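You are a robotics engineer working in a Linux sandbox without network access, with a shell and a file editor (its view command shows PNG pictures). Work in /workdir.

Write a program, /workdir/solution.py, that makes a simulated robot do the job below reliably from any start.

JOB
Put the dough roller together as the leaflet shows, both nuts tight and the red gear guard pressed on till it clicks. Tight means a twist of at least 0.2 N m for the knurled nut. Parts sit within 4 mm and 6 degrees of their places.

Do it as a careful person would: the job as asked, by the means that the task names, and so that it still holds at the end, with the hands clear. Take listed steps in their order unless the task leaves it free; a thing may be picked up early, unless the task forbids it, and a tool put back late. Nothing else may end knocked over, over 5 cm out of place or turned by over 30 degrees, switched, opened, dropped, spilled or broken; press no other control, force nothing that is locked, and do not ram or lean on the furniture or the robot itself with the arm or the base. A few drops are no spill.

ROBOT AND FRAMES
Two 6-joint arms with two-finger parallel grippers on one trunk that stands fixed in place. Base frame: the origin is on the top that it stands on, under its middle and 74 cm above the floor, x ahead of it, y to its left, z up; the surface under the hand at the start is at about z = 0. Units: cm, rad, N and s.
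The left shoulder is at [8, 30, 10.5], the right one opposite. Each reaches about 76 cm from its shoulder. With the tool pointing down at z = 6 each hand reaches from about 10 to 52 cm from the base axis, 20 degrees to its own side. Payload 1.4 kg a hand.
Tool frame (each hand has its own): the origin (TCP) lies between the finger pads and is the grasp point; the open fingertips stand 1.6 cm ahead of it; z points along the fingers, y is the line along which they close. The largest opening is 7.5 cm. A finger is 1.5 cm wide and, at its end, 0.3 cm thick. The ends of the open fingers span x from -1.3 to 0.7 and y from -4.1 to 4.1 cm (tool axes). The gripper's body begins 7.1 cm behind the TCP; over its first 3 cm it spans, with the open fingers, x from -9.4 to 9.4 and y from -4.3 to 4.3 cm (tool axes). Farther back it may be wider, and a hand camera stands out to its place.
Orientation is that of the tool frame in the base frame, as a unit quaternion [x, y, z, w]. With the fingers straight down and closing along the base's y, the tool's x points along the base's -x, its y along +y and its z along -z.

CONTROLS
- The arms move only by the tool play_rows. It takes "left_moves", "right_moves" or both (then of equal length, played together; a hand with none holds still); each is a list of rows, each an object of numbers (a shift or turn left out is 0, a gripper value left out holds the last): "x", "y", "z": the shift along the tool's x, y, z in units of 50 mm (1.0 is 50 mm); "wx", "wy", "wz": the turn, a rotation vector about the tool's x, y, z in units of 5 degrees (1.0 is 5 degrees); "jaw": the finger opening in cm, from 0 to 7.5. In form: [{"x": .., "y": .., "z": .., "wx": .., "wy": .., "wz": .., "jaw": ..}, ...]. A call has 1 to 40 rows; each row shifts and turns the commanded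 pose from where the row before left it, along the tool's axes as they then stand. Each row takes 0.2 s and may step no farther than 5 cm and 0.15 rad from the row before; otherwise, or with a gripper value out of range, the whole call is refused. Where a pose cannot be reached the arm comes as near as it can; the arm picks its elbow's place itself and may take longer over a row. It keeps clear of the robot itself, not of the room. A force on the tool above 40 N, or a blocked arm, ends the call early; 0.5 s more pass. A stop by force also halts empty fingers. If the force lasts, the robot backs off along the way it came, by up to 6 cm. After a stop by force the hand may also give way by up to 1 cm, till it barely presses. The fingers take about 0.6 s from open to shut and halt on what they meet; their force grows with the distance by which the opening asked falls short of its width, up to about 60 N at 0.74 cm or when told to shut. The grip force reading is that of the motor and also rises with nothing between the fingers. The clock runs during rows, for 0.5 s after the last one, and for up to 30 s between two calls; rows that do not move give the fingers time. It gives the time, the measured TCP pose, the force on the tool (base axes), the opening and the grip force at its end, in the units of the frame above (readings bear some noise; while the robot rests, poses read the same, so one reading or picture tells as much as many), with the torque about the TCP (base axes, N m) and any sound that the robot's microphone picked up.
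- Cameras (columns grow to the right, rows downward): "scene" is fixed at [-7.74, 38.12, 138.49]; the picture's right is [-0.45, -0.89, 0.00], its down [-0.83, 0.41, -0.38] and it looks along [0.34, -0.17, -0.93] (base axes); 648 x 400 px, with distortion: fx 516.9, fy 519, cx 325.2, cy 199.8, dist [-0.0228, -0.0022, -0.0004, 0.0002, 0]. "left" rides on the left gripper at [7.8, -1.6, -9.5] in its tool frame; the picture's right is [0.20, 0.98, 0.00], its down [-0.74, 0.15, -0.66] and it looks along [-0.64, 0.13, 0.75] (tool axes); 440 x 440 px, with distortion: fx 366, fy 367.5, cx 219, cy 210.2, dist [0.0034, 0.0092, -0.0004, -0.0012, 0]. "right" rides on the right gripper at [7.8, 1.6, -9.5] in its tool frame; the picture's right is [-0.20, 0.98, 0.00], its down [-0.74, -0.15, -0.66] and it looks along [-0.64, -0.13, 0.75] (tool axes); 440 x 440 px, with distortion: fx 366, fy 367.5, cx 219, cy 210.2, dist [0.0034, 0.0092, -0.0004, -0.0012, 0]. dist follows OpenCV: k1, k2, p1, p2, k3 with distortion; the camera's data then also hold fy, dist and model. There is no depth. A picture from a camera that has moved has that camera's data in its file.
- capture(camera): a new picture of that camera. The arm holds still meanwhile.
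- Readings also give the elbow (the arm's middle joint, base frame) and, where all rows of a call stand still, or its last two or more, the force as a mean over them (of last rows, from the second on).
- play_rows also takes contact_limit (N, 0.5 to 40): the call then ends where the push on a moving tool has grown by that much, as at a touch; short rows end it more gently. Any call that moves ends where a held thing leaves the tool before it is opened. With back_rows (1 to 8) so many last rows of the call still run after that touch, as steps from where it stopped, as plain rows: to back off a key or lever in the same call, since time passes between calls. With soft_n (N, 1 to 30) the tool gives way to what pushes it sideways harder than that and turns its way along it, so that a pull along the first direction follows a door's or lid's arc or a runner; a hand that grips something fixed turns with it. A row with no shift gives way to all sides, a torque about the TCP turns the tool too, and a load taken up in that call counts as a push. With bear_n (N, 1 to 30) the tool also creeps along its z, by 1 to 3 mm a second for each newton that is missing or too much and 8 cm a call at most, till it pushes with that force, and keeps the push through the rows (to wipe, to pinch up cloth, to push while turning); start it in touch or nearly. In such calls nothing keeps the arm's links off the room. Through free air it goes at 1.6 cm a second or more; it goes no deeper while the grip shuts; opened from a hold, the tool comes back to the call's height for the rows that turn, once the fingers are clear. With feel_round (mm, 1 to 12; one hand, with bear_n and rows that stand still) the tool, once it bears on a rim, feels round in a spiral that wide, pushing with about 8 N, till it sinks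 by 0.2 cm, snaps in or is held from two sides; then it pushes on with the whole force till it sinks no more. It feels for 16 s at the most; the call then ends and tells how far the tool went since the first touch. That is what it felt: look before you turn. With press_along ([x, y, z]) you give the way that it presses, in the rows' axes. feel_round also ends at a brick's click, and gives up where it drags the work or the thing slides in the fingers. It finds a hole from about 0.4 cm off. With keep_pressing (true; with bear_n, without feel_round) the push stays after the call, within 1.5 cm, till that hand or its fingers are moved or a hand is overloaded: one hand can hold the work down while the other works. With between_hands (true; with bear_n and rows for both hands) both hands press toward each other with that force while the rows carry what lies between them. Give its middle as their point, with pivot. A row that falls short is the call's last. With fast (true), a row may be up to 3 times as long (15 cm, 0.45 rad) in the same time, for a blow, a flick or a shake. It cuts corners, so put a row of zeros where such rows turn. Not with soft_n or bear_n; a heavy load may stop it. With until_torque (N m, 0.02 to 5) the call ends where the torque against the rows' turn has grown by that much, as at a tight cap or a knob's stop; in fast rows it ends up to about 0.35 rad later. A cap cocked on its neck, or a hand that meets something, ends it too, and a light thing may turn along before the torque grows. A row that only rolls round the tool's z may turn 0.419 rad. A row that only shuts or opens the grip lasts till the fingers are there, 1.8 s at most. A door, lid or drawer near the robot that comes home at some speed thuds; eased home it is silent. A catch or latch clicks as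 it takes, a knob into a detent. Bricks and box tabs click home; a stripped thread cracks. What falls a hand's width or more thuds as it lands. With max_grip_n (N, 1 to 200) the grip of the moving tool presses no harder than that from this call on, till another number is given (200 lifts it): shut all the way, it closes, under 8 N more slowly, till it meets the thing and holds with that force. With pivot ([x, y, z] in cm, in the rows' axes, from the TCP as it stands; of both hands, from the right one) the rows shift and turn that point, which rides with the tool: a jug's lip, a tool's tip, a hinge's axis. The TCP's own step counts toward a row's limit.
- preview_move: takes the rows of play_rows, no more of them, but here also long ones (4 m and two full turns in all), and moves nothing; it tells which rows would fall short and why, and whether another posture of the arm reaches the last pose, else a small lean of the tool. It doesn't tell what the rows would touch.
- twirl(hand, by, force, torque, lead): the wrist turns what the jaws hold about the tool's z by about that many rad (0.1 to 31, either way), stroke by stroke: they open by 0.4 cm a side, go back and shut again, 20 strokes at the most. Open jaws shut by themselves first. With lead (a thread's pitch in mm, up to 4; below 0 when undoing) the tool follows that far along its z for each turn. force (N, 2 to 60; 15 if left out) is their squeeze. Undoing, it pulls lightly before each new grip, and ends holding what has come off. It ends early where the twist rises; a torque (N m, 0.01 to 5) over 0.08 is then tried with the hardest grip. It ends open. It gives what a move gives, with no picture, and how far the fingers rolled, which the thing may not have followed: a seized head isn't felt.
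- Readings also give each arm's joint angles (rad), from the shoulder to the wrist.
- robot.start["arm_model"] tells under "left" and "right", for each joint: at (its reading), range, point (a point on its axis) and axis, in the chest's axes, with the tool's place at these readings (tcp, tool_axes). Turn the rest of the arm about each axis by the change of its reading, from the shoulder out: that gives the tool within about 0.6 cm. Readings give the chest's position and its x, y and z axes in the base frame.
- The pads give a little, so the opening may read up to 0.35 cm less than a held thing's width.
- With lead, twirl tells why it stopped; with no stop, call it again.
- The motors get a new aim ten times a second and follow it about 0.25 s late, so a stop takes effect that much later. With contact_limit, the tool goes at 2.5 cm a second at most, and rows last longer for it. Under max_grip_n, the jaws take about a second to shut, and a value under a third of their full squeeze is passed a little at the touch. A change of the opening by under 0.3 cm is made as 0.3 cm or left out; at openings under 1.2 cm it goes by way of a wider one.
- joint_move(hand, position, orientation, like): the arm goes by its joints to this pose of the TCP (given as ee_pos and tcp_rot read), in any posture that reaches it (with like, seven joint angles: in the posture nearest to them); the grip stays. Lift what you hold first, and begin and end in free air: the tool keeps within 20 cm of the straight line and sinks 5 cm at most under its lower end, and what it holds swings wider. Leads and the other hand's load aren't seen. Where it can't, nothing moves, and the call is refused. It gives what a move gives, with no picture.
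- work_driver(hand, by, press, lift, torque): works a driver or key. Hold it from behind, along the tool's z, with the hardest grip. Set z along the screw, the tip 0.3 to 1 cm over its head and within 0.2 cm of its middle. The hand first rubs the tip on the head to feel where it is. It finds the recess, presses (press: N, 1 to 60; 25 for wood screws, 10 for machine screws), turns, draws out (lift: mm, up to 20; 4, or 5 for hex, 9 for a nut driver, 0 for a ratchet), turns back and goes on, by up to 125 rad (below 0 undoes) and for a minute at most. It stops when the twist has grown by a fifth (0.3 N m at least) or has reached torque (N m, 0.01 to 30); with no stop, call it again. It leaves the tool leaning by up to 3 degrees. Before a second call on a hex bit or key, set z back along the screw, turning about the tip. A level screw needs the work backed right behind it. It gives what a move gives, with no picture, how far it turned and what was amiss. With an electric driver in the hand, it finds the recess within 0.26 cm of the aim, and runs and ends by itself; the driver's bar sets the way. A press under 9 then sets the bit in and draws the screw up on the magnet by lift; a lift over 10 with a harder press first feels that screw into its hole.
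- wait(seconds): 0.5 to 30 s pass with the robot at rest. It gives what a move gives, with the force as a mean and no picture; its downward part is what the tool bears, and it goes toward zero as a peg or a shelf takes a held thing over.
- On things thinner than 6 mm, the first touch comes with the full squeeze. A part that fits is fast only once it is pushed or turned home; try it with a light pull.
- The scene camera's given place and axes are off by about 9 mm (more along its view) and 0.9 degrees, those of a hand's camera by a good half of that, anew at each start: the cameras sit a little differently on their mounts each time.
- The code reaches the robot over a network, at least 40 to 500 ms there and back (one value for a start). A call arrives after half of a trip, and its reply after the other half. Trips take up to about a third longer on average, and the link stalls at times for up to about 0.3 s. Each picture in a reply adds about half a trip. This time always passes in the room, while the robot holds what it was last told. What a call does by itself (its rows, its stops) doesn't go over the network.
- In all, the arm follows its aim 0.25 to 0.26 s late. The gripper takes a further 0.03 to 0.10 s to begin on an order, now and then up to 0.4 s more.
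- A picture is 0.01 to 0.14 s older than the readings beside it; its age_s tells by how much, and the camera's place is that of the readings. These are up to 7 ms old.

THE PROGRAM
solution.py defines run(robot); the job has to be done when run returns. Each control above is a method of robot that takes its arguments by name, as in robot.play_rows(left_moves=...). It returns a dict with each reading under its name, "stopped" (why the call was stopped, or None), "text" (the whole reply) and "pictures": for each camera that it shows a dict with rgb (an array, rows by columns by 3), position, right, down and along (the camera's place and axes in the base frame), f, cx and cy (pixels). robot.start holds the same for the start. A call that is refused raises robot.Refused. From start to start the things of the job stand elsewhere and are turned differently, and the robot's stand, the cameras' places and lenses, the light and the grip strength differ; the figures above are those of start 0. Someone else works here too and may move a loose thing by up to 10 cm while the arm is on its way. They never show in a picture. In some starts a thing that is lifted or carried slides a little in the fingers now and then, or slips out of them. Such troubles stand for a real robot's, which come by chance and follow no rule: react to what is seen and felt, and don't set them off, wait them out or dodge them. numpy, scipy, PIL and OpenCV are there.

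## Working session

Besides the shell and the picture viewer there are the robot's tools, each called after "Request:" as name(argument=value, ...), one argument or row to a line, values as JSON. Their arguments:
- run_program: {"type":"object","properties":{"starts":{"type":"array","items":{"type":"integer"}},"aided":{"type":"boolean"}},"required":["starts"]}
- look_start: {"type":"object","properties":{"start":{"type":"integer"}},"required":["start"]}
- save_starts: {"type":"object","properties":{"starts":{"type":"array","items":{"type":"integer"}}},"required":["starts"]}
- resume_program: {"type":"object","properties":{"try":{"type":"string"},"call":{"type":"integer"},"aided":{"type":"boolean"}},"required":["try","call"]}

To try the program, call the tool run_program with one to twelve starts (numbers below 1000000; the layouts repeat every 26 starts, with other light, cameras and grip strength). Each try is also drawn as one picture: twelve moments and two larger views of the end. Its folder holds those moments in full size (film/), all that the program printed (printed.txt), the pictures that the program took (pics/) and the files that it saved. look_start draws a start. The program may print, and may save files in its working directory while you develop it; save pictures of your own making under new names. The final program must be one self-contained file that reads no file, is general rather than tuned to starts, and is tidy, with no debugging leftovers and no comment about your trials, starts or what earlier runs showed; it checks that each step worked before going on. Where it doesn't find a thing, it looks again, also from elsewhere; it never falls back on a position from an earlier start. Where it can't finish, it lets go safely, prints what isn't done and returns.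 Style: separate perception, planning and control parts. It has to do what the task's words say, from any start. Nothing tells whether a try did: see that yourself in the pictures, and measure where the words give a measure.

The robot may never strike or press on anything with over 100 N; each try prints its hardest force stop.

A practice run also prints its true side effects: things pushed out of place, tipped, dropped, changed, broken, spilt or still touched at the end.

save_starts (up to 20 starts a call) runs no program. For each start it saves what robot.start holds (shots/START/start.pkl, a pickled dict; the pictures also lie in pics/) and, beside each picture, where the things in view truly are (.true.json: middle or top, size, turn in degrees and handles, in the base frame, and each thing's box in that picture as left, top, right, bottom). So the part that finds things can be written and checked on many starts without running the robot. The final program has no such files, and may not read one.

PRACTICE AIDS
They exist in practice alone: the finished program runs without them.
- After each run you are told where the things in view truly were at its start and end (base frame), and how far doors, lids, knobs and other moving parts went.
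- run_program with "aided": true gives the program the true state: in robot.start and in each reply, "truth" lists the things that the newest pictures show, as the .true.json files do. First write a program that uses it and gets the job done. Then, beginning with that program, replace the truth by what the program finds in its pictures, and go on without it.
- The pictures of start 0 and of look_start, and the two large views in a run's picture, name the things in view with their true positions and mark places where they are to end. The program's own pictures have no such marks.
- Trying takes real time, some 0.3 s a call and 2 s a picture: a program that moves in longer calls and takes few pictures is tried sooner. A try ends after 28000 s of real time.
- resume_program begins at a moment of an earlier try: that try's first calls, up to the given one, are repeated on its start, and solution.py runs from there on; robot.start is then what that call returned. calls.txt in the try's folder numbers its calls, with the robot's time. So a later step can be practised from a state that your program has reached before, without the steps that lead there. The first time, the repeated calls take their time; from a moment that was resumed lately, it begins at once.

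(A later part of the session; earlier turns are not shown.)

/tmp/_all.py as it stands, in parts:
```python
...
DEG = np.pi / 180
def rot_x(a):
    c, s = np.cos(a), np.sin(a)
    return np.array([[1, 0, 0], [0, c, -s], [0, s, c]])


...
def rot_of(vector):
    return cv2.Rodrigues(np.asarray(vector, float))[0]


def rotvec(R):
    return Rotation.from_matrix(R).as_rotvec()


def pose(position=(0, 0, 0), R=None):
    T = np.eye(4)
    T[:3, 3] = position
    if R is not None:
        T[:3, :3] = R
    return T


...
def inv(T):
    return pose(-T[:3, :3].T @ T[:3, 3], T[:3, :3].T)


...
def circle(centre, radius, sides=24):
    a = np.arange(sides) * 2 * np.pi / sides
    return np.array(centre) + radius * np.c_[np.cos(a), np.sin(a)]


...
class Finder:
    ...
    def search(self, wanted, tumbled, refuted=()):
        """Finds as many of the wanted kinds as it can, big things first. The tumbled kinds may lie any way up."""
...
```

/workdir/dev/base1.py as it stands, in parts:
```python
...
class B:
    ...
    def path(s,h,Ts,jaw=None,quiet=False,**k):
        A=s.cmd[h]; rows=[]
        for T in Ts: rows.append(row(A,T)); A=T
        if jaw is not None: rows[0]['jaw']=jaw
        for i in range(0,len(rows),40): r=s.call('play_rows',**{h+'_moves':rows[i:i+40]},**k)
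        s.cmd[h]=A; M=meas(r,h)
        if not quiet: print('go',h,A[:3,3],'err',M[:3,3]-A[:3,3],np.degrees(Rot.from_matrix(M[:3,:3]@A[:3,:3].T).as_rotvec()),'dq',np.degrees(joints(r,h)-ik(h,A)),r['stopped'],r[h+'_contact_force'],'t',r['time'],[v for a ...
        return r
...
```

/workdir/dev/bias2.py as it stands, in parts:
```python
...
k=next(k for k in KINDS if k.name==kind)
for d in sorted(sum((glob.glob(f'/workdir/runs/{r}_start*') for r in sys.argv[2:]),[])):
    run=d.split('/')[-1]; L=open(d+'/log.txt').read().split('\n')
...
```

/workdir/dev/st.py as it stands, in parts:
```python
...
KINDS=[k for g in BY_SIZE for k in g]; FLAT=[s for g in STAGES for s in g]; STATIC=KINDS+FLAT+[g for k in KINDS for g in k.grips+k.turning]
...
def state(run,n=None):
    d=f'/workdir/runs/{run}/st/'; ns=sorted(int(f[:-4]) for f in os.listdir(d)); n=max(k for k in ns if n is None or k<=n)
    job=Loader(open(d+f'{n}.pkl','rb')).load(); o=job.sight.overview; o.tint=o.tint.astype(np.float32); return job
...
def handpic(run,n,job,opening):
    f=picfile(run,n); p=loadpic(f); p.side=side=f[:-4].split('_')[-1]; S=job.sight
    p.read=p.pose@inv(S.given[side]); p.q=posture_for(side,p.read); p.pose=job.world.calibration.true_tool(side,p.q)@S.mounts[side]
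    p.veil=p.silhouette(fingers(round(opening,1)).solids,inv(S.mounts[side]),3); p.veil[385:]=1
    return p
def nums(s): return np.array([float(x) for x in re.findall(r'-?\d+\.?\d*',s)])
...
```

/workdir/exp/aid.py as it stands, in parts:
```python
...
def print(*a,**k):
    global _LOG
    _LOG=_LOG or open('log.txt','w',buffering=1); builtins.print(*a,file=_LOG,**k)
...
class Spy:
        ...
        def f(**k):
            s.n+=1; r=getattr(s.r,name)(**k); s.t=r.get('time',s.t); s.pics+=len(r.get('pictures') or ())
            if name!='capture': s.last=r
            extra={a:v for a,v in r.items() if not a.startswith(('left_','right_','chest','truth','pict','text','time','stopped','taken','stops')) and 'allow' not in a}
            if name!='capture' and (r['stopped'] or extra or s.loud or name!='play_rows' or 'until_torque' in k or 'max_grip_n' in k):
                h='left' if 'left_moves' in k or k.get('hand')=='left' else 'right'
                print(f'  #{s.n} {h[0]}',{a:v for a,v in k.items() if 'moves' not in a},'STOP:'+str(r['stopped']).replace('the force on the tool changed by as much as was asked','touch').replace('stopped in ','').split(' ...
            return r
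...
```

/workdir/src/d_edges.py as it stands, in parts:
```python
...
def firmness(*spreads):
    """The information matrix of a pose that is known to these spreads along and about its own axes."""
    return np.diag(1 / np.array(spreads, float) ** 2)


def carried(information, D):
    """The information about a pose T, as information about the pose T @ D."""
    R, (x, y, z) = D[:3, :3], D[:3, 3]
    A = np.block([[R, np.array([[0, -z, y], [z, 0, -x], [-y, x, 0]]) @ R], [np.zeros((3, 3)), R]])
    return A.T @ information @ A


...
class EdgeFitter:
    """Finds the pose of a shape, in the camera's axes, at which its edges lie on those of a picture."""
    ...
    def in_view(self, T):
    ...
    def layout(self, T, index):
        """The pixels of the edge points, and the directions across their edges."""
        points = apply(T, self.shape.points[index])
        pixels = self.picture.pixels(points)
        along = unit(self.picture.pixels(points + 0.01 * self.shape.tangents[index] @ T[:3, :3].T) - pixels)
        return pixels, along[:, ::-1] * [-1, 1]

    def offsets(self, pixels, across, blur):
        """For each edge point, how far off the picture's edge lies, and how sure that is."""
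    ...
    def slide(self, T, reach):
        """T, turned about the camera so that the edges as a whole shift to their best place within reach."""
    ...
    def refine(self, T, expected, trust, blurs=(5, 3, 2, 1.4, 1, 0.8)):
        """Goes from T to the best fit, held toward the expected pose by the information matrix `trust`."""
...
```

```bash
cd /workdir && awk '/^== #43 /,/^== #70 /' runs/038_start135/log.txt | cut -c1-170; sed -n '59,72p' runs/043_start135/calls.txt | cut -c1-200; cat src/j_arms.py
```

```text
== #43 t113 carry short bearing left cost 7.3 final from [ 29.    5.7   0.1 176.1   0.5] to [ 56.9   8.6   4.5 -88.4   0. ] grip [   0.    -1.     1.9 -104.1  104.1   37.
  #45 thing short bearing True 0.59/434 [ 29.    5.6   0.2 176.4   1. ]
  #48 l {'max_grip_n': 200}  [29.16, 6.94, 1.48] F [-0.3, 0.3, 1.6] M [0.06, 0.02, 0.01] o 2.37 
  #49 felt miss [-0.39  0.3  -0.79] [ 0.1 -0.8 -1.3]
  #50 held True 0.68/198 [   0.65   -0.      1.9   103.31 -103.41  -38.78]
  #52 held True 0.66/235 [   1.02    0.01    2.42  103.71 -103.66  -38.09]
     off z11.6 [ 0.44 -0.01  1.31] 0.5deg frame 0.65/391 F [ 5.  -2.2  2. ]
  #54 held True 0.64/230 [   1.02    0.01    2.42  103.71 -103.66  -38.09]
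     off z11.6 [0.04 0.08 0.01] 0.4deg frame 0.65/391 F [ 1.6 -0.4  0.8]
  #55 tap 
  #56 held True 0.62/214 [   1.02    0.01    2.42  103.71 -103.66  -38.09]
     off z4.5 [-0.47 -0.33  6.69] 1.4deg frame 0.64/349 F [ 0.3 -1.1  1.8]
  #57 tap 
  #58 held True 0.68/195 [   1.02    0.01    2.42  103.71 -103.66  -38.09]
     off z4.5 [ 0.06 -0.02  5.72] 0.3deg frame 0.61/419 F [ 1.7 -1.5  0.1]
  #59 l {'contact_limit': 8} STOP:row 2 (left hand): touch [56.24, 9.01, 11.56] F [0.7, -1.2, -0.7] M [0.07, 0.03, 0.04] o 2.37 
  #60 l {'contact_limit': 8} STOP:row 5 (left hand): touch [56.18, 8.89, 10.12] F [7.3, -4.1, 0.2] M [0.02, 0.1, -0.04] o 2.37 
  #61 l {'contact_limit': 8} STOP:row 4 (left hand): touch [56.22, 8.97, 9.24] F [1.0, -0.1, -0.4] M [0.0, 0.0, -0.02] o 2.37 
  #62 l {'contact_limit': 8} STOP:row 2 (left hand): touch [56.25, 9.01, 8.42] F [0.5, -0.4, -1.1] M [0.0, -0.07, 0.04] o 2.37 
  #63 felt miss [ 0.08 -0.09  0.46] [ 4.8 -1.8  1.6]
  #64 held True 0.48/108 [   1.15    0.02    2.24  103.3  -103.15  -39.17]
     off z4.5 [0.05 0.03 0.1 ] 0.9deg frame 0.64/454 F [ 4.8 -1.8  1.6]
  #67 frame l 0.58/581 [56.8 15.5  0.  91.6  0. ]
  #67 thing short bearing True 0.54/212 [57.   8.5  4.6 91.5  0.4]
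     off_seat [ 0.07  0.    0.04  0.43  0.12 -0.07]
SAVED 67 t157 cpu 48
  #70 recognise roll rest True 0.46/550  [ 42.7  40.6   0.3 100.6   1.2] 
  #70 recognise plain roll True 0.58/625  [ 38.2  39.7   4.8 -80.2   0.6] 
== #70 t169 carry plain roll left cost 3.6 final from [ 38.2  39.7   4.8 -80.2   0.6] to [56.7 15.6  6.1 91.5 30. ] grip [  0.2   0.    0.7 179.3   0.  -15.7] 4.0
59 145.1 s play_rows
60 145.3 s capture
61 147.3 s play_rows
62 147.5 s capture
63 149.1 s play_rows
64 149.3 s capture
65 154.4 s play_rows
66 154.7 s capture
67 157.0 s play_rows
68 159.4 s play_rows
69 161.1 s play_rows
70 161.3 s capture
71 170.5 s play_rows
72 170.7 s capture


# ======================================================================================
# Control: moving the arms
# ======================================================================================

OUT_OF_REACH = 'out of reach'


def row_for(step):
    return dict(zip(('x', 'y', 'z', 'wx', 'wy', 'wz'), map(float, np.r_[step[:3] / 5, step[3:] / (5 * DEG)])))


def rows_between(A, B):
    shift, turn = distance(A, B)
    poses = [blend(A, B, t) for t in np.linspace(0, 1, int(max(shift / 4.8, turn / 0.145)) + 2)]
    return [row_for(step_to(a, b)) for a, b in zip(poses, poses[1:])]


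def paced(count):
    """Shares of a way of `count` full steps, with shorter steps at both ends."""
    rows = int(np.ceil(count)) + 3
    steps = np.minimum(np.minimum(np.arange(1, rows + 1), np.arange(rows, 0, -1)), 3.0)
    return np.cumsum(steps) / steps.sum()


class Arms:
    """Moves the arms. Every move starts from the measured pose, so an error left by one is made good by the next."""

    def __init__(self, robot, world):
        self.robot, self.world, self.read, self.asked, self.forces, self.sounds = robot, world, {}, {}, {}, ''
        self.take(robot.start)

    def take(self, reply):
        self.sounds += str(reply.get('heard') or '')
        for side in SIDES:
            self.world.openings[side], self.forces[side] = reply[side + '_opening'], np.array(reply[side + '_contact_force'])
            self.world.postures[side] = np.delete(reply[side + '_joint angles'], 2)
            self.note(side, pose(reply[side + '_ee_pos'], Rotation.from_quat(reply[side + '_tcp_rot']).as_matrix()))

    def note(self, side, read):
        """Takes in the tool's pose as it reads, which tells the joint angles more finely than their own readings do."""
        self.read[side], posture = read, posture_for(side, read)
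        if np.abs(posture - self.world.postures[side]).max() < 0.05:
            self.world.postures[side] = posture
        self.world.refresh()

    def send(self, side, rows, **options):
        try:
            reply = self.robot.play_rows(**{side + '_moves': rows}, **options)
        except self.robot.Refused as refusal:
            raise Setback('a move was refused: %s' % refusal)
        self.take(reply)
        hold = self.world.holds[side]
        if hold and self.world.openings[side] < min(0.4 * hold.width, 0.5):
            self.world.drop(side)
            raise Lost('the %s slipped out of the fingers' % hold.thing.kind.name)
        return reply

    def play(self, side, poses, jaw=None, pressing=False, **options):
        """Takes the tool through poses, given as they are to read. Returns why it stopped early, if it did.
        After `pressing`, the next move starts from the last pose asked."""
        start = self.asked.pop(side, self.read[side])
        rows = [row for a, b in zip([start] + poses, poses) for row in rows_between(a, b)]
        if jaw is not None:
            rows[0]['jaw'] = float(jaw)
        for k in range(0, len(rows), 40):
            reply = self.send(side, rows[k:k + 40], **options)
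            if reply['stopped']:
                return reply['stopped']
            if any(OUT_OF_REACH in key for key in reply):
                return OUT_OF_REACH
        if pressing:
            self.asked[side] = poses[-1]
        return None

    def come_to_rest(self, side):
        """A nearly straight arm goes on drifting for a second after a move."""
        if self.world.postures[side][2] < 36 * DEG:
            self.take(self.robot.wait(seconds=1.2))

    def set_jaw(self, side, opening, **options):
        self.send(side, [{'jaw': float(opening)}, {}], **options)

    def shut_on(self, side, width, squeeze=200):
        """Shuts the fingers. Returns whether they have met something of this width."""
        self.set_jaw(side, 0, max_grip_n=squeeze)
        return max(width - 0.55, 0.4 * width) < self.world.openings[side] < width + 0.3

    def follow(self, side, postures, jaw=None):
        """Goes along straight lines in joint space."""
        poses = []
        for a, b in zip([self.world.postures[side], *postures], postures):
            tools = tool_at(side, np.linspace(a, b, 9))
            shift, turn = 8 * np.max([distance(*pair) for pair in zip(tools, tools[1:])], 0)
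            poses += list(tool_at(side, a + paced(max(shift / 3.5, turn / 0.13))[:, None] * (b - a)))
        return self.play(side, poses, jaw)

    def is_at(self, side, posture):
        shift, turn = distance(self.read[side], tool_at(side, posture))
        return shift < 1.5 and turn < 4 * DEG

    def travel(self, side, goal, jaw=None):
        """Goes to a posture by a free path. The jaws move on the way if there is room at its start, or else at its end."""
        if goal is None:
            raise Setback('the %s arm does not reach' % side)
        world = self.world
        early = jaw if jaw and Surroundings(world, side).gaps(world.postures[side][None], FULL_OPENING)[0] > 1.5 else None
        for _ in range(5):
            stopped = self.follow(side, find_path(world, side, goal, early or world.openings[side]), early)
            if stopped and stopped != OUT_OF_REACH:
                raise Setback('the %s arm was stopped: %s' % (side, stopped))
            if self.is_at(side, goal):
                if jaw and abs(world.openings[side] - jaw) > 0.3:
                    self.set_jaw(side, jaw)
                return
        raise Setback('the %s arm fell short' % side)

    def travel_to(self, side, T, jaw=None):
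        self.travel(side, eased(self.world, side, T), jaw)

    def park(self, side, outward=65 * DEG):
        goal = parking(self.world, side, outward)
        if not self.is_at(side, goal):
            self.travel(side, goal)

    def reading_for(self, side, T):
        """How the tool's pose reads when it truly is T or, if that lies just beyond reach, T with a slight lean."""
        posture = self.world.calibration.posture(side, T)
        if self.world.leeway(side, posture) < -0.02:
            posture = eased(self.world, side, T, leans=LEANS[LEANS < 2 * SLIGHT_LEAN])
        if posture is None:
            raise Setback('the %s arm does not reach' % side)
        return tool_at(side, posture)

    def glide(self, side, T, pace=1.5, **options):
        """Goes to a true pose in a straight line, by `pace` cm a row at most."""
        start, goal = self.read[side], self.reading_for(side, T)
        shift, turn = distance(start, goal)
        count = int(max(shift / pace, turn / 0.07)) + 1
        return self.play(side, [blend(start, goal, (k + 1) / count) for k in range(count)], **options)

    def settle(self, side, T, limit=None):
        """Goes to a pose, by feel if a limit is given, and again while friction leaves the tool off it. Returns the miss."""
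        for _ in range(3):
            free = self.feel_to(side, T, limit) if limit else not self.glide(side, T)
            miss = distance(self.world.tool(side), T)[0]
            if miss < 0.35 or not free:
                break
        return miss

    def reaches(self, side, T):
        return self.world.leeway(side, self.world.calibration.posture(side, T)) > 0.04

    def within_reach(self, side, T, about=None):
        """The tool pose T, leant where the arm would not reach it otherwise; if nothing helps, the pose that the tool has."""
        goal = eased(self.world, side, T, about)
        return self.world.tool(side) if goal is None else self.world.calibration.true_tool(side, goal)

    def rise(self, side, height):
        """Draws the tool back upward."""
        T = self.world.tool(side)
        self.through(side, [self.within_reach(side, backed_off(T, h)) for h in np.linspace(0, height, int(height / 1.2) + 2)[1:]])

    def through(self, side, poses, **options):
        return self.play(side, [self.reading_for(side, T) for T in poses], **options)

    def feel_to(self, side, T, limit, pace=0.5):
        """Glides until something stops the tool. The joints' friction can feign a touch, so it tries again while it gets on."""
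        for attempt in range(5):
            before = self.world.tool(side)
            if not self.glide(side, T, pace, contact_limit=limit):
                return True
            if attempt and distance(before, self.world.tool(side))[0] < 0.2:
                break
        return False

    def tap(self, side, T, way, depth, stir=0.0):
        """Shakes the joints' friction off just short of the pose T, then goes `depth` beyond it along a way. With `stir`
        it goes on in a spiral that wide, so that a part that has landed beside its hole finds it."""
        fading, share = np.linspace(0.9, 0, 10), np.linspace(0, 1, 21 if stir else 1)[1:]
        shifts = [(0, 0, -0.3)] * 2 + [(0.55 * f * np.cos(14 * f), 0.55 * f * np.sin(14 * f), -0.3) for f in fading]
        shifts += [(0, 0, z) for z in np.linspace(-0.3, depth, 8)[1:]]
        shifts += [(stir * min(1, 2 * s, 6 - 6 * s) * np.cos(18 * s), stir * min(1, 2 * s, 6 - 6 * s) * np.sin(18 * s), depth) for s in share]
        across, start = unit(np.cross(way, Y + Z)), self.reading_for(side, T)
        poses = np.array([shifted(start, shift) for shift in shifts @ np.array([across, np.cross(across, way), way])])
        within = self.world.leeway(side, posture_for(side, poses)) > -0.025
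        return self.play(side, list(poses[within]) or [start], pressing=True)

    def press_to_click(self, side, most):
        """Presses down harder and harder, up to a force, and keeps the tool from drifting aside. Returns whether it clicked."""
        start, self.sounds = self.read[side], ''
        for _ in range(10):
            drift = ((self.read[side] - start)[:3, 3] * [1, 1, 0]).clip(-0.3, 0.3)
            stopped = self.play(side, [shifted(self.asked.get(side, self.read[side]), -0.6 * UP - 0.6 * drift)], pressing=True)
            if 'snap' in self.sounds or 'click' in self.sounds:
                return True
            if stopped or self.forces[side][2] > most:
                break
        return False

    def unload(self, side):
        """Stops pressing, and stays where the tool is."""
        if side in self.asked:
            self.play(side, [self.read[side]])
```

View /workdir/runs/043_start135/film/03_157s.png

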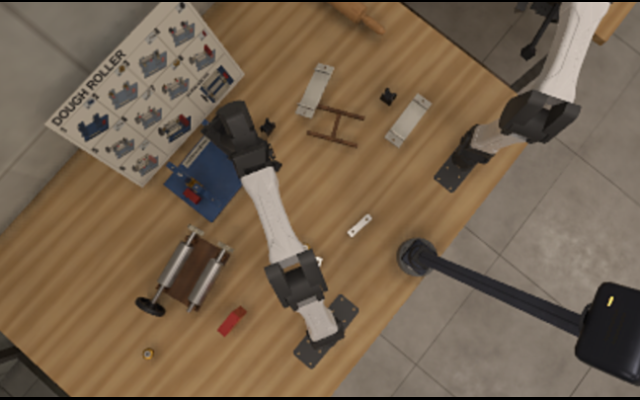

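```bash
cd /workdir && sed -n 88,257p src/g_sight.py; cat src/d_edges.py
```

```text
            self.tables[side] = table_by_fingers(picture, self.fingers_in(picture, side))

    def fingers_in(self, picture, side, grow=0):
        return picture.silhouette(fingers(round(self.world.openings[side], 1)).solids, inv(self.mounts[side]), grow)

    def overlook(self):
        self.overview.add(self.robot.capture(camera='scene')['pictures']['scene'])

    def learn_mount(self, side, picture):
        self.finger_shots[side].append(finger_fit(picture, self.given[side], self.world.openings[side], self.mounts[side]))
        self.mounts[side] = find_mount(self.given[side], self.finger_shots[side])

    def look(self, side):
        self.arms.come_to_rest(side)
        picture = Picture(self.robot.capture(camera=side)['pictures'][side])
        self.arms.note(side, picture.pose @ inv(self.given[side]))
        if not self.world.holds[side] and len(self.finger_shots[side]) < 8 and self.world.openings[side] > 3:
            self.learn_mount(side, picture)
        picture.side = side
        picture.pose = self.world.tool(side) @ self.mounts[side]
        picture.veil = self.fingers_in(picture, side, 3)
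        picture.veil[385:] = 1
        return picture

    def finder(self, picture, on_base=False):
        small, other = picture.halved(), other_side(picture.side)
        robot = COLUMNS + FEET.solids + MAST + arm_solids(other, self.world.postures[other], self.world.openings[other])
        ahead = [solid for solid in robot if apply(inv(small.pose), solid.corners)[:, 2].min() > 1]
        small.veil |= small.silhouette(ahead, inv(small.pose), 2)
        outline = apply(self.world.frame.pose, BASE_CORNERS * 1.25)[:, :2] if on_base else self.world.outline
        return Finder(small, tints_of(small, self.tables[picture.side]), small.veil == 0, outline, on_base)

    def fitter(self, picture, thing):
        """An edge fitter for a thing, which leaves out what other things hide of it."""
        eye, reach = picture.pose[:3, 3], thing.kind.shape.radius
        way, screens = thing.middle - eye, []
        for other in self.world.things:
            along = np.clip((other.middle - eye) @ way / (way @ way), 0, 1)
            if other is not thing and other.exact and np.linalg.norm(eye + along * way - other.middle) < reach + other.kind.shape.radius:
                screens.append((other.kind.shape, picture.local(other.pose)))
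        return EdgeFitter(picture, thing.kind.shape, screens)

    def frame_in(self, picture):
        """Measures the frame and learns from it where the hand is. Returns the frame's pose as this picture has it. Where
        little of it shows, that only touches up what was known, and the caps help if they are on."""
        world, side = self.world, picture.side
        fitter, T = self.fitter(picture, world.frame), picture.local(world.frame.pose)
        for loose in (False, True)[not world.calibration.is_sound(side):]:
            if loose:
                fit = fitter.refine(fitter.slide(T, 70), T, firmness(2, 2, 2, 0.1, 0.1, 0.1), (8, 6, 4, 3, 2, 1.4, 1, 0.8))
            else:
                fit = fitter.refine(T, T, firmness(0.4, 0.4, 0.4, 0.02, 0.02, 0.02))
            if fit.support > self.FOUND and fit.count > 150:
                world.calibration.add(side, world.postures[side], self.mounts[side] @ fit.pose, fit.information)
                world.frame.exact = True
                world.refresh()
                picture.pose = world.tool(side) @ self.mounts[side]
                return picture.pose @ fit.pose
        if not world.open_steps(CAP):
            fitter = EdgeFitter(picture, CAPPED_FRAME, fitter.screens)
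        fit = fitter.refine(T, T, firmness(0.15, 0.15, 0.15, 0.005, 0.005, 0.005))
        return picture.pose @ fit.pose if fit.support > 0.5 and fit.count > 35 else world.frame.pose

    def held_in(self, picture):
        """Checks how the held part sits between the fingers, and follows it if it has slid. Returns whether it was found.
        A plate may show little but its long edges, which hardly tell its distance, so it takes more to believe that it has."""
        hold, mount = self.world.holds[picture.side], self.mounts[picture.side]
        fitter, T = self.fitter(picture, hold.thing), inv(mount) @ hold.pose
        trust = carried(firmness(0.4, 0.05, 0.3, 0.01, 0.1, 0.01), hold.pose)
        weight, gain = (10, 0.12) if hold.thing.kind is PLATE else (1, 0.03)
        best = fitter.refine(T, T, firmness(*[1e-5] * 6), (0.8,))
        for fit, margin in ((fitter.refine(T, T, weight * trust, (3, 2, 1.4, 1, 0.8)), 0.03),
                            (fitter.refine(fitter.slide(T, 40), T, trust, (6, 4, 3, 2, 1.4, 1, 0.8)), gain)):
            if fit.support > max(0.35, best.support + margin):
                best, hold.pose = fit, hold.thing.kind.twin_nearest(mount @ fit.pose, hold.pose)
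        self.world.refresh()
        return best.support > 0.3

    def rest_fit(self, picture, thing, T, slant=0.02, reach=0):
        """The fit, in the base frame, of a thing that lies about at the pose T, give or take a slant. The smaller the
        thing shows, the less its size says about its distance, and the more its expected height counts."""
        fitter, start, shape = self.fitter(picture, thing), picture.local(T), thing.kind.shape
        trust = carried(firmness(1.5, 1.5, 0.4 + 4 * slant, slant, slant, 0.2), pose(R=T[:3, :3]))
        fit = fitter.refine(fitter.slide(start, reach) if reach else start, start, trust, (6, 4, 3, 2, 1.4, 1, 0.8))
        ray = picture.pose[:3, :3] @ apply(fit.pose, shape.middle)
        excess = picture.pose[2, 3] + ray[2] - apply(T, shape.middle)[2]
        doubt = (0.4 * (ray @ ray) / (picture.focal[0] * shape.radius) / (0.25 + slant * shape.radius)) ** 2
        floor = BASE_TOP + 0.05 if self.world.is_on_base(Thing(thing.kind, T)) else -0.7
        spare = apply(picture.pose @ fit.pose, shape.corners)[:, 2].min() - floor
        fit.pose = shifted(picture.pose @ fit.pose, -ray / min(ray[2], -5) * min(excess * doubt / (1 + doubt), spare))
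        return fit

    def thing_in(self, picture, thing, reaches=(0,), support=FOUND):
        """Measures a thing within so many pixels of where it is thought to be. Returns whether it was found."""
        fit = max((self.rest_fit(picture, thing, thing.pose, reach=reach) for reach in reaches), key=lambda fit: fit.support)
        if fit.support > support:
            thing.pose, thing.exact = thing.kind.twin_nearest(fit.pose, thing.pose), True
        return fit.support > support

    def is_gone(self, side, thing):
        """Measures a thing that the hand is about to grip. Returns whether the camera shows that it is not there."""
        picture = self.look(side)
        in_view = len(self.fitter(picture, thing).in_view(picture.local(thing.pose))) > 70
        return in_view and not any(self.thing_in(picture, thing, reaches, self.SURE) for reaches in ((0, 14, 40), (70, 110)))

    def may_lean(self, thing):
        """Plates are laid out leaning; other parts lean only after they have been moved, and only if something props them."""
        props = Space([other.bulk for other in self.world.things if other is not thing])
        return (thing.kind is PLATE or thing.kind in self.world.strayed) and props.gaps(apply(thing.pose, part_skin(thing.kind, 1.5))) < 1.5

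    def facing(self, finder, thing, T):
        """A standing guard has nearly the same edges from the front as from behind, so its paint has to tell which way it
        faces. Returns its pose, and whether the view does tell; if not, it is taken to face as was thought."""
        if thing.kind is not GUARD or not GUARD.is_upright(T):
            return T, True
        both = [T, T @ HALF_TURN]
        scores = [finder.match(GUARD, each, 0.1).score for each in both]
        if min(scores) < 0.94 * max(scores):
            return both[np.argmax(scores)], True
        return min(both, key=lambda each: distance(each, thing.pose)[1]), False

    def recognise(self, picture, finder, thing):
        """How a loose thing lies, by its paint and its edges (None if it is not to be seen), and whether its facing is plain."""
        kind, found, best = thing.kind, None, 0
        finds = finder.finds_at(kind, finder.picture.project(thing.middle), 2.5, kind.ways if kind in self.world.strayed else kind.usual)
        starts = [turned(find.pose, apply(find.pose, kind.shape.middle), yaw) for find in finds
                  if find.quality > 0.3 and find.score > 0.6 * finds[0].score for yaw in np.arange(0, kind.period(find.pose), np.pi)]
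        for start, slant in itertools.product(starts + [thing.pose], (0.02, 0.15)[:1 + self.may_lean(thing)]):
            fit = self.rest_fit(picture, thing, start, slant, 14 * (start is thing.pose))
            paint = finder.match(kind, fit.pose, 0.1)
            merit = fit.support + 0.5 * paint.score / max(finds[0].score, 1) - 0.3 * slant + 0.03 * kind.is_upright(fit.pose)
            if merit > best and fit.support > (self.FOUND if paint.quality > 0.5 else self.SURE):
                found, best = fit.pose, merit
        return (None, False) if found is None else self.facing(finder, thing, found)

    def recognise_around(self, side, target):
        """Measures what lies close to a loose part, and then recognises the part itself."""
        picture, near, on_base = self.look(side), Space([target.bulk]), self.world.is_on_base(target)
        if on_base:
            self.frame_in(picture)
        finder = self.finder(picture, on_base)
        for thing in sorted(self.world.things, key=size_rank):
            if thing is not target and thing.kind is not LEAFLET and near.gaps(apply(thing.pose, part_skin(thing.kind, 1.5))) < Space.FAR:
                if not thing.exact and finder.match(thing.kind, thing.pose, 0).seen > 0.75:
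                    T = self.recognise(picture, finder, thing)[0]
                    if T is not None and thing.kind.lie_alike(T, thing.pose):
                        thing.pose, thing.exact = T, True
                if thing.exact:
                    finder.claim(thing)
        return self.recognise(picture, finder, target)

    def search_with(self, side, on_base=False):
        """Searches a hand's view for the missing things. Returns which of the table's spots it showed."""
        picture, world = self.look(side), self.world
        finder, kinds = self.finder(picture, on_base), SMALL_PARTS if on_base else [FRAME] + [stage[0].kind for stage in STAGES]
        for thing in world.things:
            finder.claim(thing)
        finder.picture.veil = np.uint8(finder.scores['known'] == 0)
        for find in finder.search([kind for kind in world.missing() if kind in kinds], world.missing(), self.overview.refuted):
            if find.seen > 0.4:
                world.add(find.kind, find.pose)
        near = np.linalg.norm(world.spots - picture.pose[:3, 3], axis=1) < 60
        return near & finder.picture.shows(finder.picture.project(world.spots), 15)

    def off_seat(self, side, step, thing, support=FOUND):
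        """Looks for a part at a step's seat. Returns its pose in the seat's axes, or None if it is not to be seen there."""
        picture = self.look(side)
        seat = self.frame_in(picture) @ step.seat
        thing.pose = shifted(seat, UP * self.world.slack.get(step, 0))
        return inv(seat) @ thing.pose if self.thing_in(picture, thing, support=support) else None


# ======================================================================================
# Perception: pictures, and fitting a shape's edges to them
# ======================================================================================

class Picture:
    """A camera's picture. `veil` marks the pixels in which the robot itself is in the way."""

    def __init__(self, shot):
        self.focal = np.array([shot['f'], shot.get('fy', shot['f'])])
        self.centre = np.array([shot['cx'], shot['cy']])
        self.lens = np.array(shot.get('dist', np.zeros(5)), float)
        self.pose = pose(shot['position'], orthonormal(np.c_[shot['right'], shot['down'], shot['along']]))
        self.rgb = np.asarray(shot['rgb'])
        self.size = np.array(self.rgb.shape[1::-1])
        self.smooth = cv2.GaussianBlur(self.rgb.astype(np.float32), (0, 0), 0.8)
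        self.slope_x = cv2.Scharr(self.smooth, -1, 1, 0) / 32
        self.slope_y = cv2.Scharr(self.smooth, -1, 0, 1) / 32
        self.grain = 1.5 + 0.03 * self.smooth.mean(-1)
        self.veil = np.zeros(self.rgb.shape[:2], np.uint8)

    def halved(self):
        small = Picture(dict(f=self.focal[0] / 2, fy=self.focal[1] / 2, cx=self.centre[0] / 2 - 0.25, cy=self.centre[1] / 2 - 0.25,
                             dist=self.lens, rgb=cv2.resize(self.rgb, self.size // 2, interpolation=cv2.INTER_AREA),
                             **dict(zip(('right', 'down', 'along', 'position'), self.pose[:3].T))))
        small.veil = self.veil[::2, ::2].copy()
        return small

    def local(self, T):
        return inv(self.pose) @ T

    def pixels(self, points):
        """Where points, given in the camera's axes, show."""
        depth = np.maximum(points[..., 2], 0.5)
        x, y = np.clip(points[..., 0] / depth, -2, 2), np.clip(points[..., 1] / depth, -2, 2)
        k1, k2, p1, p2, k3 = self.lens
        r = x * x + y * y
        gain = 1 + r * (k1 + r * (k2 + r * k3))
        return np.stack([x * gain + 2 * p1 * x * y + p2 * (r + 2 * x * x),
                         y * gain + p1 * (r + 2 * y * y) + 2 * p2 * x * y], -1) * self.focal + self.centre

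    def rays(self, pixels):
        matrix = np.array([[self.focal[0], 0, self.centre[0]], [0, self.focal[1], self.centre[1]], [0, 0, 1]])
        flat = cv2.undistortPoints(np.array(pixels, float).reshape(-1, 1, 2), matrix, self.lens).reshape(-1, 2)
        return np.c_[flat, np.ones(len(flat))]

    def project(self, points):
        return self.pixels(apply(inv(self.pose), points))

    def on_plane(self, pixels, height=0.0):
        rays = self.rays(pixels) @ self.pose[:3, :3].T
        return self.pose[:3, 3] + rays * (height - self.pose[2, 3]) / np.minimum(rays[:, 2:], -0.02)

    def shows(self, pixels, border=3):
        inside = ((pixels >= border) & (pixels <= self.size - 1 - border)).all(-1)
        column, row = np.moveaxis(np.clip(np.round(pixels), 0, self.size - 1).astype(int), -1, 0)
        return inside & (self.veil[row, column] == 0)

    def silhouette(self, solids, T, grow=0):
        """The pixels that solids at the pose T (in the camera's axes) cover."""
        mask = np.zeros_like(self.veil)
        for solid in solids:
            corners = apply(T, solid.corners)
            if corners[:, 2].max() > 1:
                hull = cv2.convexHull(np.round(self.pixels(corners) * 16).astype(np.int32))
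                cv2.fillConvexPoly(mask, hull, 1, shift=4)
        return cv2.dilate(mask, disc(grow)) if grow else mask

    def edge_maps(self):
        """For eight directions, how near each pixel is to an edge across that direction."""
        maps = []
        for a in np.arange(8) * np.pi / 8:
            across = np.linalg.norm(self.slope_x * np.cos(a) + self.slope_y * np.sin(a), axis=-1)
            along = np.linalg.norm(self.slope_y * np.cos(a) - self.slope_x * np.sin(a), axis=-1)
            edge = saturated(np.maximum(0, across - 1.5 * along) / self.grain) * (self.veil == 0)
            maps.append(cv2.GaussianBlur(edge.astype(np.float32), (0, 0), 2.0))
        return maps


def disc(radius):
    return cv2.getStructuringElement(cv2.MORPH_ELLIPSE, (2 * radius + 1, 2 * radius + 1))


def saturated(strength):
    return strength ** 2 / (1 + strength ** 2)


def sampled(image, pixels):
    return cv2.remap(image, pixels[..., 0].astype(np.float32), pixels[..., 1].astype(np.float32),
                     cv2.INTER_LINEAR, borderMode=cv2.BORDER_REPLICATE)


def firmness(*spreads):
    """The information matrix of a pose that is known to these spreads along and about its own axes."""
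    return np.diag(1 / np.array(spreads, float) ** 2)


def carried(information, D):
    """The information about a pose T, as information about the pose T @ D."""
    R, (x, y, z) = D[:3, :3], D[:3, 3]
    A = np.block([[R, np.array([[0, -z, y], [z, 0, -x], [-y, x, 0]]) @ R], [np.zeros((3, 3)), R]])
    return A.T @ information @ A


@dataclass
class Fit:
    pose: np.ndarray
    support: float = 0.0
    count: int = 0
    information: np.ndarray = field(default_factory=lambda: np.zeros((6, 6)))


class EdgeFitter:
    """Finds the pose of a shape, in the camera's axes, at which its edges lie on those of a picture."""

    def __init__(self, picture, shape, screens=(), keep=None):
        self.picture, self.shape, self.screens, self.keep = picture, shape, screens, keep

    def in_view(self, T):
        index = self.shape.seen_from(inv(T)[:3, 3])
        points = apply(T, self.shape.points[index])
        index = index[(points[:, 2] > 2) & self.picture.shows(self.picture.pixels(points))]
        for screen, place in self.screens:
            local = inv(place)
            index = index[~screen.hides(local[:3, 3], apply(local @ T, self.shape.points[index]), 0.1)]
        return self.keep(self, T, index) if self.keep else index

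    def layout(self, T, index):
        """The pixels of the edge points, and the directions across their edges."""
        points = apply(T, self.shape.points[index])
        pixels = self.picture.pixels(points)
        along = unit(self.picture.pixels(points + 0.01 * self.shape.tangents[index] @ T[:3, :3].T) - pixels)
        return pixels, along[:, ::-1] * [-1, 1]

    def offsets(self, pixels, across, blur):
        """For each edge point, how far off the picture's edge lies, and how sure that is."""
        picture, reach = self.picture, max(2.5, 2.5 * blur)
        steps = np.arange(-reach, reach + 0.01, 0.5 if blur < 3 else 1.0)
        probes = pixels[:, None] + steps[None, :, None] * across[:, None]
        gx, gy = sampled(picture.slope_x, probes), sampled(picture.slope_y, probes)
        nx, ny = across[:, None, :1], across[:, None, 1:]
        slope, skew = np.linalg.norm(gx * nx + gy * ny, axis=-1), np.linalg.norm(gy * nx - gx * ny, axis=-1)
        point, k = np.nonzero((slope[:, 1:-1] > slope[:, :-2]) & (slope[:, 1:-1] >= slope[:, 2:]))
        before, peak, after = slope[point, k], slope[point, k + 1], slope[point, k + 2]
        at = steps[k + 1] + (steps[1] - steps[0]) * (before - after) / np.minimum(2 * (before - 2 * peak + after), -1e-6)
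        found = pixels[point] + at[:, None] * across[point]
        weight = saturated(np.maximum(0, peak - 2 * skew[point, k + 1]) / sampled(picture.grain, probes)[point, k + 1])
        weight *= np.exp(-0.5 * (at / blur) ** 2) * picture.shows(found)
        if blur <= 2 and len(point):
            rival = cKDTree(pixels).query(found)[1]
            nearest = np.abs(((found - pixels[rival]) * across[rival]).sum(1))
            weight *= np.exp(-2 * np.maximum(0, np.abs(at) - nearest) ** 2)
        total = np.bincount(point, weight, len(pixels))
        return np.bincount(point, weight * at, len(pixels)) / (total + 1e-9), total / (total + 0.15)

    def jacobian(self, T, index, across):
        points = apply(T, self.shape.points[index])
        scaled = across * self.picture.focal / points[:, 2:]
        shift = np.c_[scaled, -(scaled * points[:, :2]).sum(1) / points[:, 2]] @ T[:3, :3]
        return np.c_[shift, np.cross(self.shape.points[index], shift)]

    def slide(self, T, reach):
        """T, turned about the camera so that the edges as a whole shift to their best place within reach."""
        index = self.in_view(T)
        if len(index) < 10:
            return T
        pixels, across = self.layout(T, index)
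        bins = np.round(np.arctan2(across[:, 1], across[:, 0]) / np.pi * 8).astype(int) % 8
        score = np.zeros((2 * reach + 1, 2 * reach + 1), np.float32)
        padded = [np.pad(edges, reach) for edges in self.picture.edge_maps]
        for (column, row), k in zip(np.round(pixels).astype(int), bins):
            score += padded[k][row:row + 2 * reach + 1, column:column + 2 * reach + 1]
        shift = np.array(np.unravel_index(score.argmax(), score.shape)[::-1]) - reach
        before, after = unit(self.picture.rays([pixels.mean(0), pixels.mean(0) + shift]))
        return pose(R=rot_of(np.cross(before, after))) @ T

    def refine(self, T, expected, trust, blurs=(5, 3, 2, 1.4, 1, 0.8)):
        """Goes from T to the best fit, held toward the expected pose by the information matrix `trust`."""
        fit = Fit(T)
        for blur in blurs:
            index = self.in_view(T)
            if len(index) < 10:
                return Fit(T)
            for _ in range(3):
                pixels, across = self.layout(T, index)
                offset, sure = self.offsets(pixels, across, blur)
                J = self.jacobian(T, index, across)
                weighted = J * (sure / blur ** 2 / 4)[:, None]
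                information = weighted.T @ J
                T = nudged(T, np.linalg.solve(information + trust, weighted.T @ offset + trust @ step_to(T, expected)))
            fit = Fit(T, sure.mean(), len(index), information)
        return fit


def finger_outline(fitter, T, index):
    """Of the fingers' edge points, those on the outline of their front part."""
    pixels, across = fitter.layout(T, index)
    eye, free = inv(T)[:3, 3], np.zeros(len(index), bool)
    for s in (-1, 1):
        free |= fitter.shape.cast(eye, fitter.picture.rays(pixels + s * across) @ T[:3, :3])[1] < 0
    return index[free & (pixels[:, 1] < 345) & (fitter.shape.points[index, 2] > -4.6)]


MOUNT_TRUST = firmness(0.3, 0.3, 0.6, 0.006, 0.006, 0.006)


def finger_fit(picture, given, opening, guess):
    """The tool's pose in the axes of its own camera, from the fingers in a picture. The camera may sit nearer to them
    or farther off than guessed."""
    fitter, fits = EdgeFitter(picture, fingers(round(opening, 2)), keep=finger_outline), []
    weak = carried(MOUNT_TRUST, inv(given)) / 4
    for nearer in (0, 0.8, -0.8, 1.6, -1.6, 2.4, -2.4):
        if not fits or fits[-1].support < 0.7:
            start = fitter.slide(inv(guess @ pose(nearer * Z)), 40)
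            fits.append(fitter.refine(start, inv(given), weak, (8, 5, 3, 2, 1.4, 1, 0.8)))
    return max(fits, key=lambda fit: fit.support)


def find_mount(given, fits):
    """The camera's true pose on the tool, from its given pose and several finger fits."""
    total, pull = MOUNT_TRUST.copy(), np.zeros(6)
    for fit in fits:
        if fit.support > 0.6:
            information = carried(fit.information, inv(fit.pose))
            total += information
            pull += (information + MOUNT_TRUST / 4) @ step_to(given, inv(fit.pose))
    return nudged(given, np.linalg.solve(total, pull))
```

```bash
cd /workdir/dev && cat > _a.py <<'E'
from st import *
run='043_start135'
job=state(run,47); S=job.sight; side='left'; mount=S.mounts[side]
kind=[k for k in KINDS if k.name=='short bearing'][0]
planned=inv(pose((0,-1.0,1.9),rot_of(np.radians([-104.1,104.1,37.9]))))
tiles=[]
for n in (54,56):
    p=handpic(run,n,job,2.37); f=EdgeFitter(p,kind.shape)
    for d in (-10,-7,-4,-2,0,2,4,7):
        H=planned@pose((0,0,1.2))@pose(R=rot_x(d*DEG))@pose((0,0,-1.2)); T=inv(mount)@H
        trust=carried(firmness(0.4,0.05,0.3,0.01,0.002,0.01),H)
        fit=f.refine(f.slide(T,40),T,trust,(6,4,3,2,1.4,1,.8)); H=mount@fit.pose
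        print(n,d,'%.2f/%d'%(fit.support,fit.count),np.r_[H[:3,3],np.degrees(rotvec(H[:3,:3]))].round(2))
        if d in (0,-7,7) :
            i=f.in_view(fit.pose); uv,nn=f.layout(fit.pose,i); dd,w=f.offsets(uv,nn,1.0)
            im=cv2.resize((255*(p.rgb[100:230,165:295,::-1]/255.)**0.6).astype(np.uint8),None,fx=4,fy=4,interpolation=cv2.INTER_CUBIC)
            for (u,v),ww in zip((uv-[165,100]+.5)*4-.5,w): cv2.circle(im,(int(u*16),int(v*16)),14,(0,255,0) if ww>.4 else (0,0,255),-1,cv2.LINE_AA,4)
            tiles.append(im)
cv2.imwrite('/tmp/m.jpg',np.vstack([np.hstack(tiles[:3]),np.hstack(tiles[3:])]))
E
python _a.py
```

```text
54 -10 0.62/118 [  0.86  -0.01   1.98  97.37 -97.84 -45.76]
54 -7 0.71/203 [  0.64   0.05   2.29  98.82 -99.99 -42.9 ]
54 -4 0.59/190 [   0.82   -0.04    1.81  101.6  -101.7   -41.3 ]
54 -2 0.60/193 [   0.68   -0.      1.97  102.71 -102.95  -39.4 ]
54 0 0.61/194 [   0.63    0.02    1.98  103.58 -104.48  -37.67]
54 2 0.59/191 [   0.56    0.02    2.01  104.78 -105.74  -36.11]
54 4 0.51/216 [   0.42    0.04    2.19  106.17 -106.8   -34.16]
54 7 0.49/215 [   0.41    0.03    2.11  108.21 -108.46  -31.59]
56 -10 0.67/119 [  0.88   0.02   1.95  96.62 -98.28 -45.22]
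56 -7 0.71/203 [  0.69   0.04   2.24  99.04 -99.87 -43.03]
56 -4 0.59/191 [   0.83   -0.01    1.8   101.05 -101.99  -40.87]
56 -2 0.61/194 [   0.71    0.      1.95  102.46 -103.14  -39.31]
56 0 0.62/194 [   0.64    0.01    1.98  103.76 -104.35  -37.81]
56 2 0.55/191 [   0.59    0.01    1.97  104.9  -105.72  -36.26]
56 4 0.48/217 [   0.46    0.03    2.14  106.45 -106.58  -34.22]
56 7 0.42/215 [   0.45    0.02    2.08  108.28 -108.49  -31.72]
```

View /tmp/m.jpg

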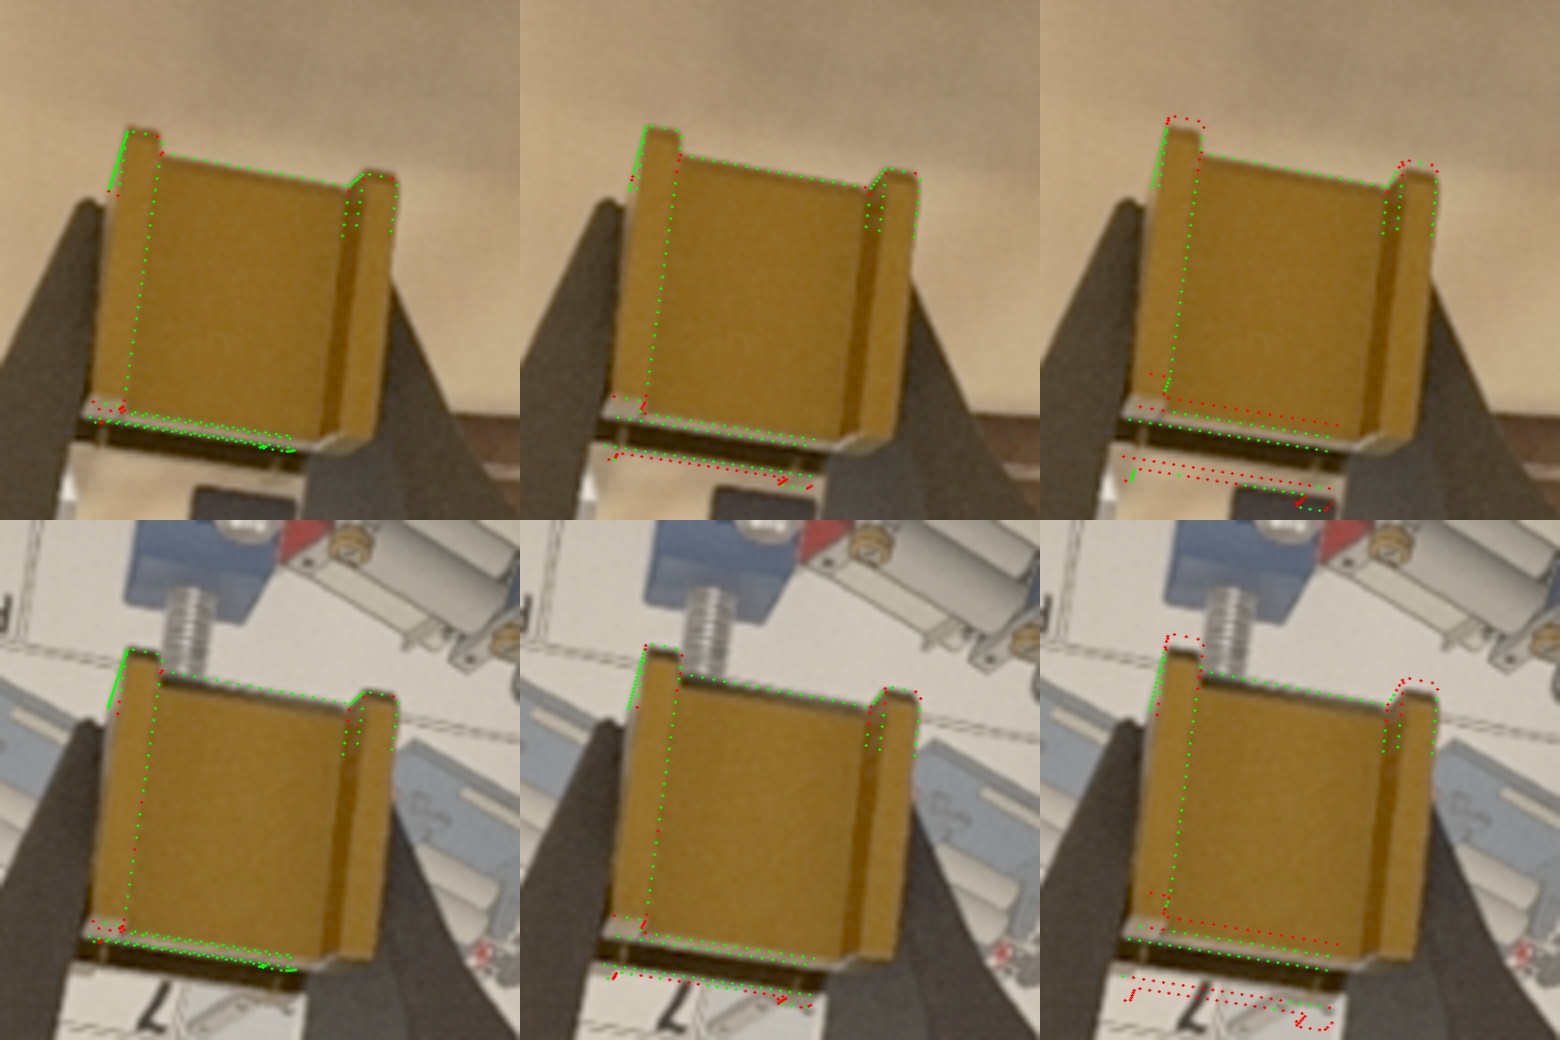

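```bash
cd /workdir/dev && cat > pitch.py <<'E'
"""pitch.py RUNS: pitch of the held estimate against the planned grip, before and after the first contact"""
from st import *
import collections
out=collections.defaultdict(list)
for r in sys.argv[1:]:
  for d in sorted(glob.glob(f'/workdir/runs/{r}_start*')):
    cur=None
    for l in open(d+'/log.txt',errors='ignore'):
        if l.startswith('=='):
            cur=None
            if ' carry ' in l:
                name=re.search(r'carry (.*) (left|right)',l)[1]; v=nums(l[l.index('grip'):]); G=pose(v[:3],rot_of(np.radians(v[3:6])))
                cur=dict(run=os.path.basename(d),n=l.split()[1],G=inv(G),pre=[],post=[],tap=False,final=' final ' in l,lean=np.degrees(np.arccos(abs(G[2,2])))); out[name].append(cur)
        elif cur and ' tap' in l: cur['tap']=True
        elif cur and ' held True' in l:
            v=nums(l[l.index('['):]); H=pose(v[:3],rot_of(np.radians(v[3:])))
            cur['post' if cur['tap'] else 'pre'].append(np.degrees(rotvec(H[:3,:3]@cur['G'][:3,:3].T))[1])
for name,cs in out.items():
    cs=[c for c in cs if c['pre']]; a=np.array([c['pre'][-1] for c in cs])
    print(name,len(cs),'pre |pitch| pct 50/90/97/max',np.percentile(abs(a),[50,90,97,100]).round(1))
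    for c in cs:
        if abs(c['pre'][-1])>3: print('    ',c['run'],c['n'],'lean %.0f'%c['lean'],'final' if c['final'] else 'stop',np.round(c['pre'],0)[:4],np.round(c['post'],0)[:6],len(c['post']))
E
python pitch.py 035 036 038 043 2>&1 | cut -c1-150
```

```text
nut 71 pre |pitch| pct 50/90/97/max [0.3 1.4 2.8 3.4]
     043_start72 #258 lean 10 final [-1. -3. -3. -3.] [-3.] 1
short bearing 98 pre |pitch| pct 50/90/97/max [ 0.7  2.6  7.4 17.8]
     035_start52 #46 lean 30 final [2. 5. 5. 5.] [5. 6. 6. 6. 6.] 5
     036_start109 #21 lean 30 final [ 9. 11. 11. 11.] [11. 11. 11. 11. 11. 11.] 21
     036_start109 #92 lean 30 final [-0.  3.  3.] [3. 3. 0. 0. 4. 4.] 28
     036_start109 #210 lean 40 final [3. 3. 3.] [6. 9. 5. 5. 5. 5.] 10
     038_start127 #43 lean 30 final [1. 1. 4. 4.] [4. 4. 4. 4. 2.] 5
     038_start72 #21 lean 0 final [-1. -5. -5.] [-5. -5.] 2
     043_start135 #47 lean 40 final [7. 7. 7.] [ 7.  7.  7.  7. 10. 10.] 23
     043_start135 #120 lean 40 final [1. 6. 6. 6.] [6. 6. 9. 9. 9. 9.] 23
     043_start135 #297 lean 40 final [ 1.  1.  8. 11.] [11. 11. 11. 11. 11. 11.] 25
     043_start80 #52 lean 30 final [ 5.  5. 15. 18.] [18. 18. 18. 18. 18. 18.] 23
plain roll 36 pre |pitch| pct 50/90/97/max [0.4 1.5 2.5 7.1]
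     035_start75 #64 lean 10 final [-0. -6. -7. -7.] [-7. -7. -7. -7. -7. -7.] 31
tall bearing 84 pre |pitch| pct 50/90/97/max [0.8 3.  3.6 4.6]
     035_start75 #190 lean 30 final [2. 2. 5. 5.] [5. 5. 5. 2.] 4
     035_start76 #179 lean 10 final [ 0. -3. -3.] [-3. -3.] 2
     036_start101 #227 lean 30 final [1. 1. 4. 4.] [4. 4. 4. 4.] 4
     036_start73 #240 lean 20 stop [-0. -3.] [] 0
     038_start127 #138 lean 30 final [3. 3. 3.] [3. 3. 3. 3.] 4
     038_start127 #181 lean 30 final [-1.  3.  3.  3.] [3. 3. 3.] 3
     038_start135 #153 lean 30 final [-0. -0.  4.  4.] [4. 4. 4. 0.] 4
     043_start1031 #97 lean 30 final [3. 3. 3. 3.] [3. 3.] 2
handwheel roll 38 pre |pitch| pct 50/90/97/max [0.2 0.7 1.  1.1]
cap 74 pre |pitch| pct 50/90/97/max [0.7 2.4 4.8 5.1]
     035_start43 #276 lean 10 final [1. 4. 4.] [4. 4. 4.] 3
     035_start51 #217 lean 10 final [0. 5. 5.] [5. 5.] 2
     035_start75 #305 lean 20 final [4. 4. 4. 4.] [4. 4.] 2
     036_start55 #255 lean 10 final [-4. -4. -4.] [-4. -4. -5.] 3
     038_start135 #239 lean 30 final [0. 5. 5. 5.] [5. 5. 5. 5. 5.] 5
     043_start78 #195 lean 10 final [-0. -5. -5.] [-5. -5.] 2
guard 51 pre |pitch| pct 50/90/97/max [0.3 1.4 3.2 4.3]
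     035_start52 #471 lean 0 final [-4. -4. -4. -4.] [-4. -4. -4. -4. -4. -4.] 7
     036_start109 #1084 lean 90 stop [-0.  4.] [] 0
plate 71 pre |pitch| pct 50/90/97/max [ 0.2  0.9  2.7 11.1]
     043_start1032 #509 lean 0 final [4. 5. 5. 5.] [5. 5.] 2
     043_start1032 #532 lean 20 final [ -4.  -8. -11. -11.] [-11. -11.] 2
```

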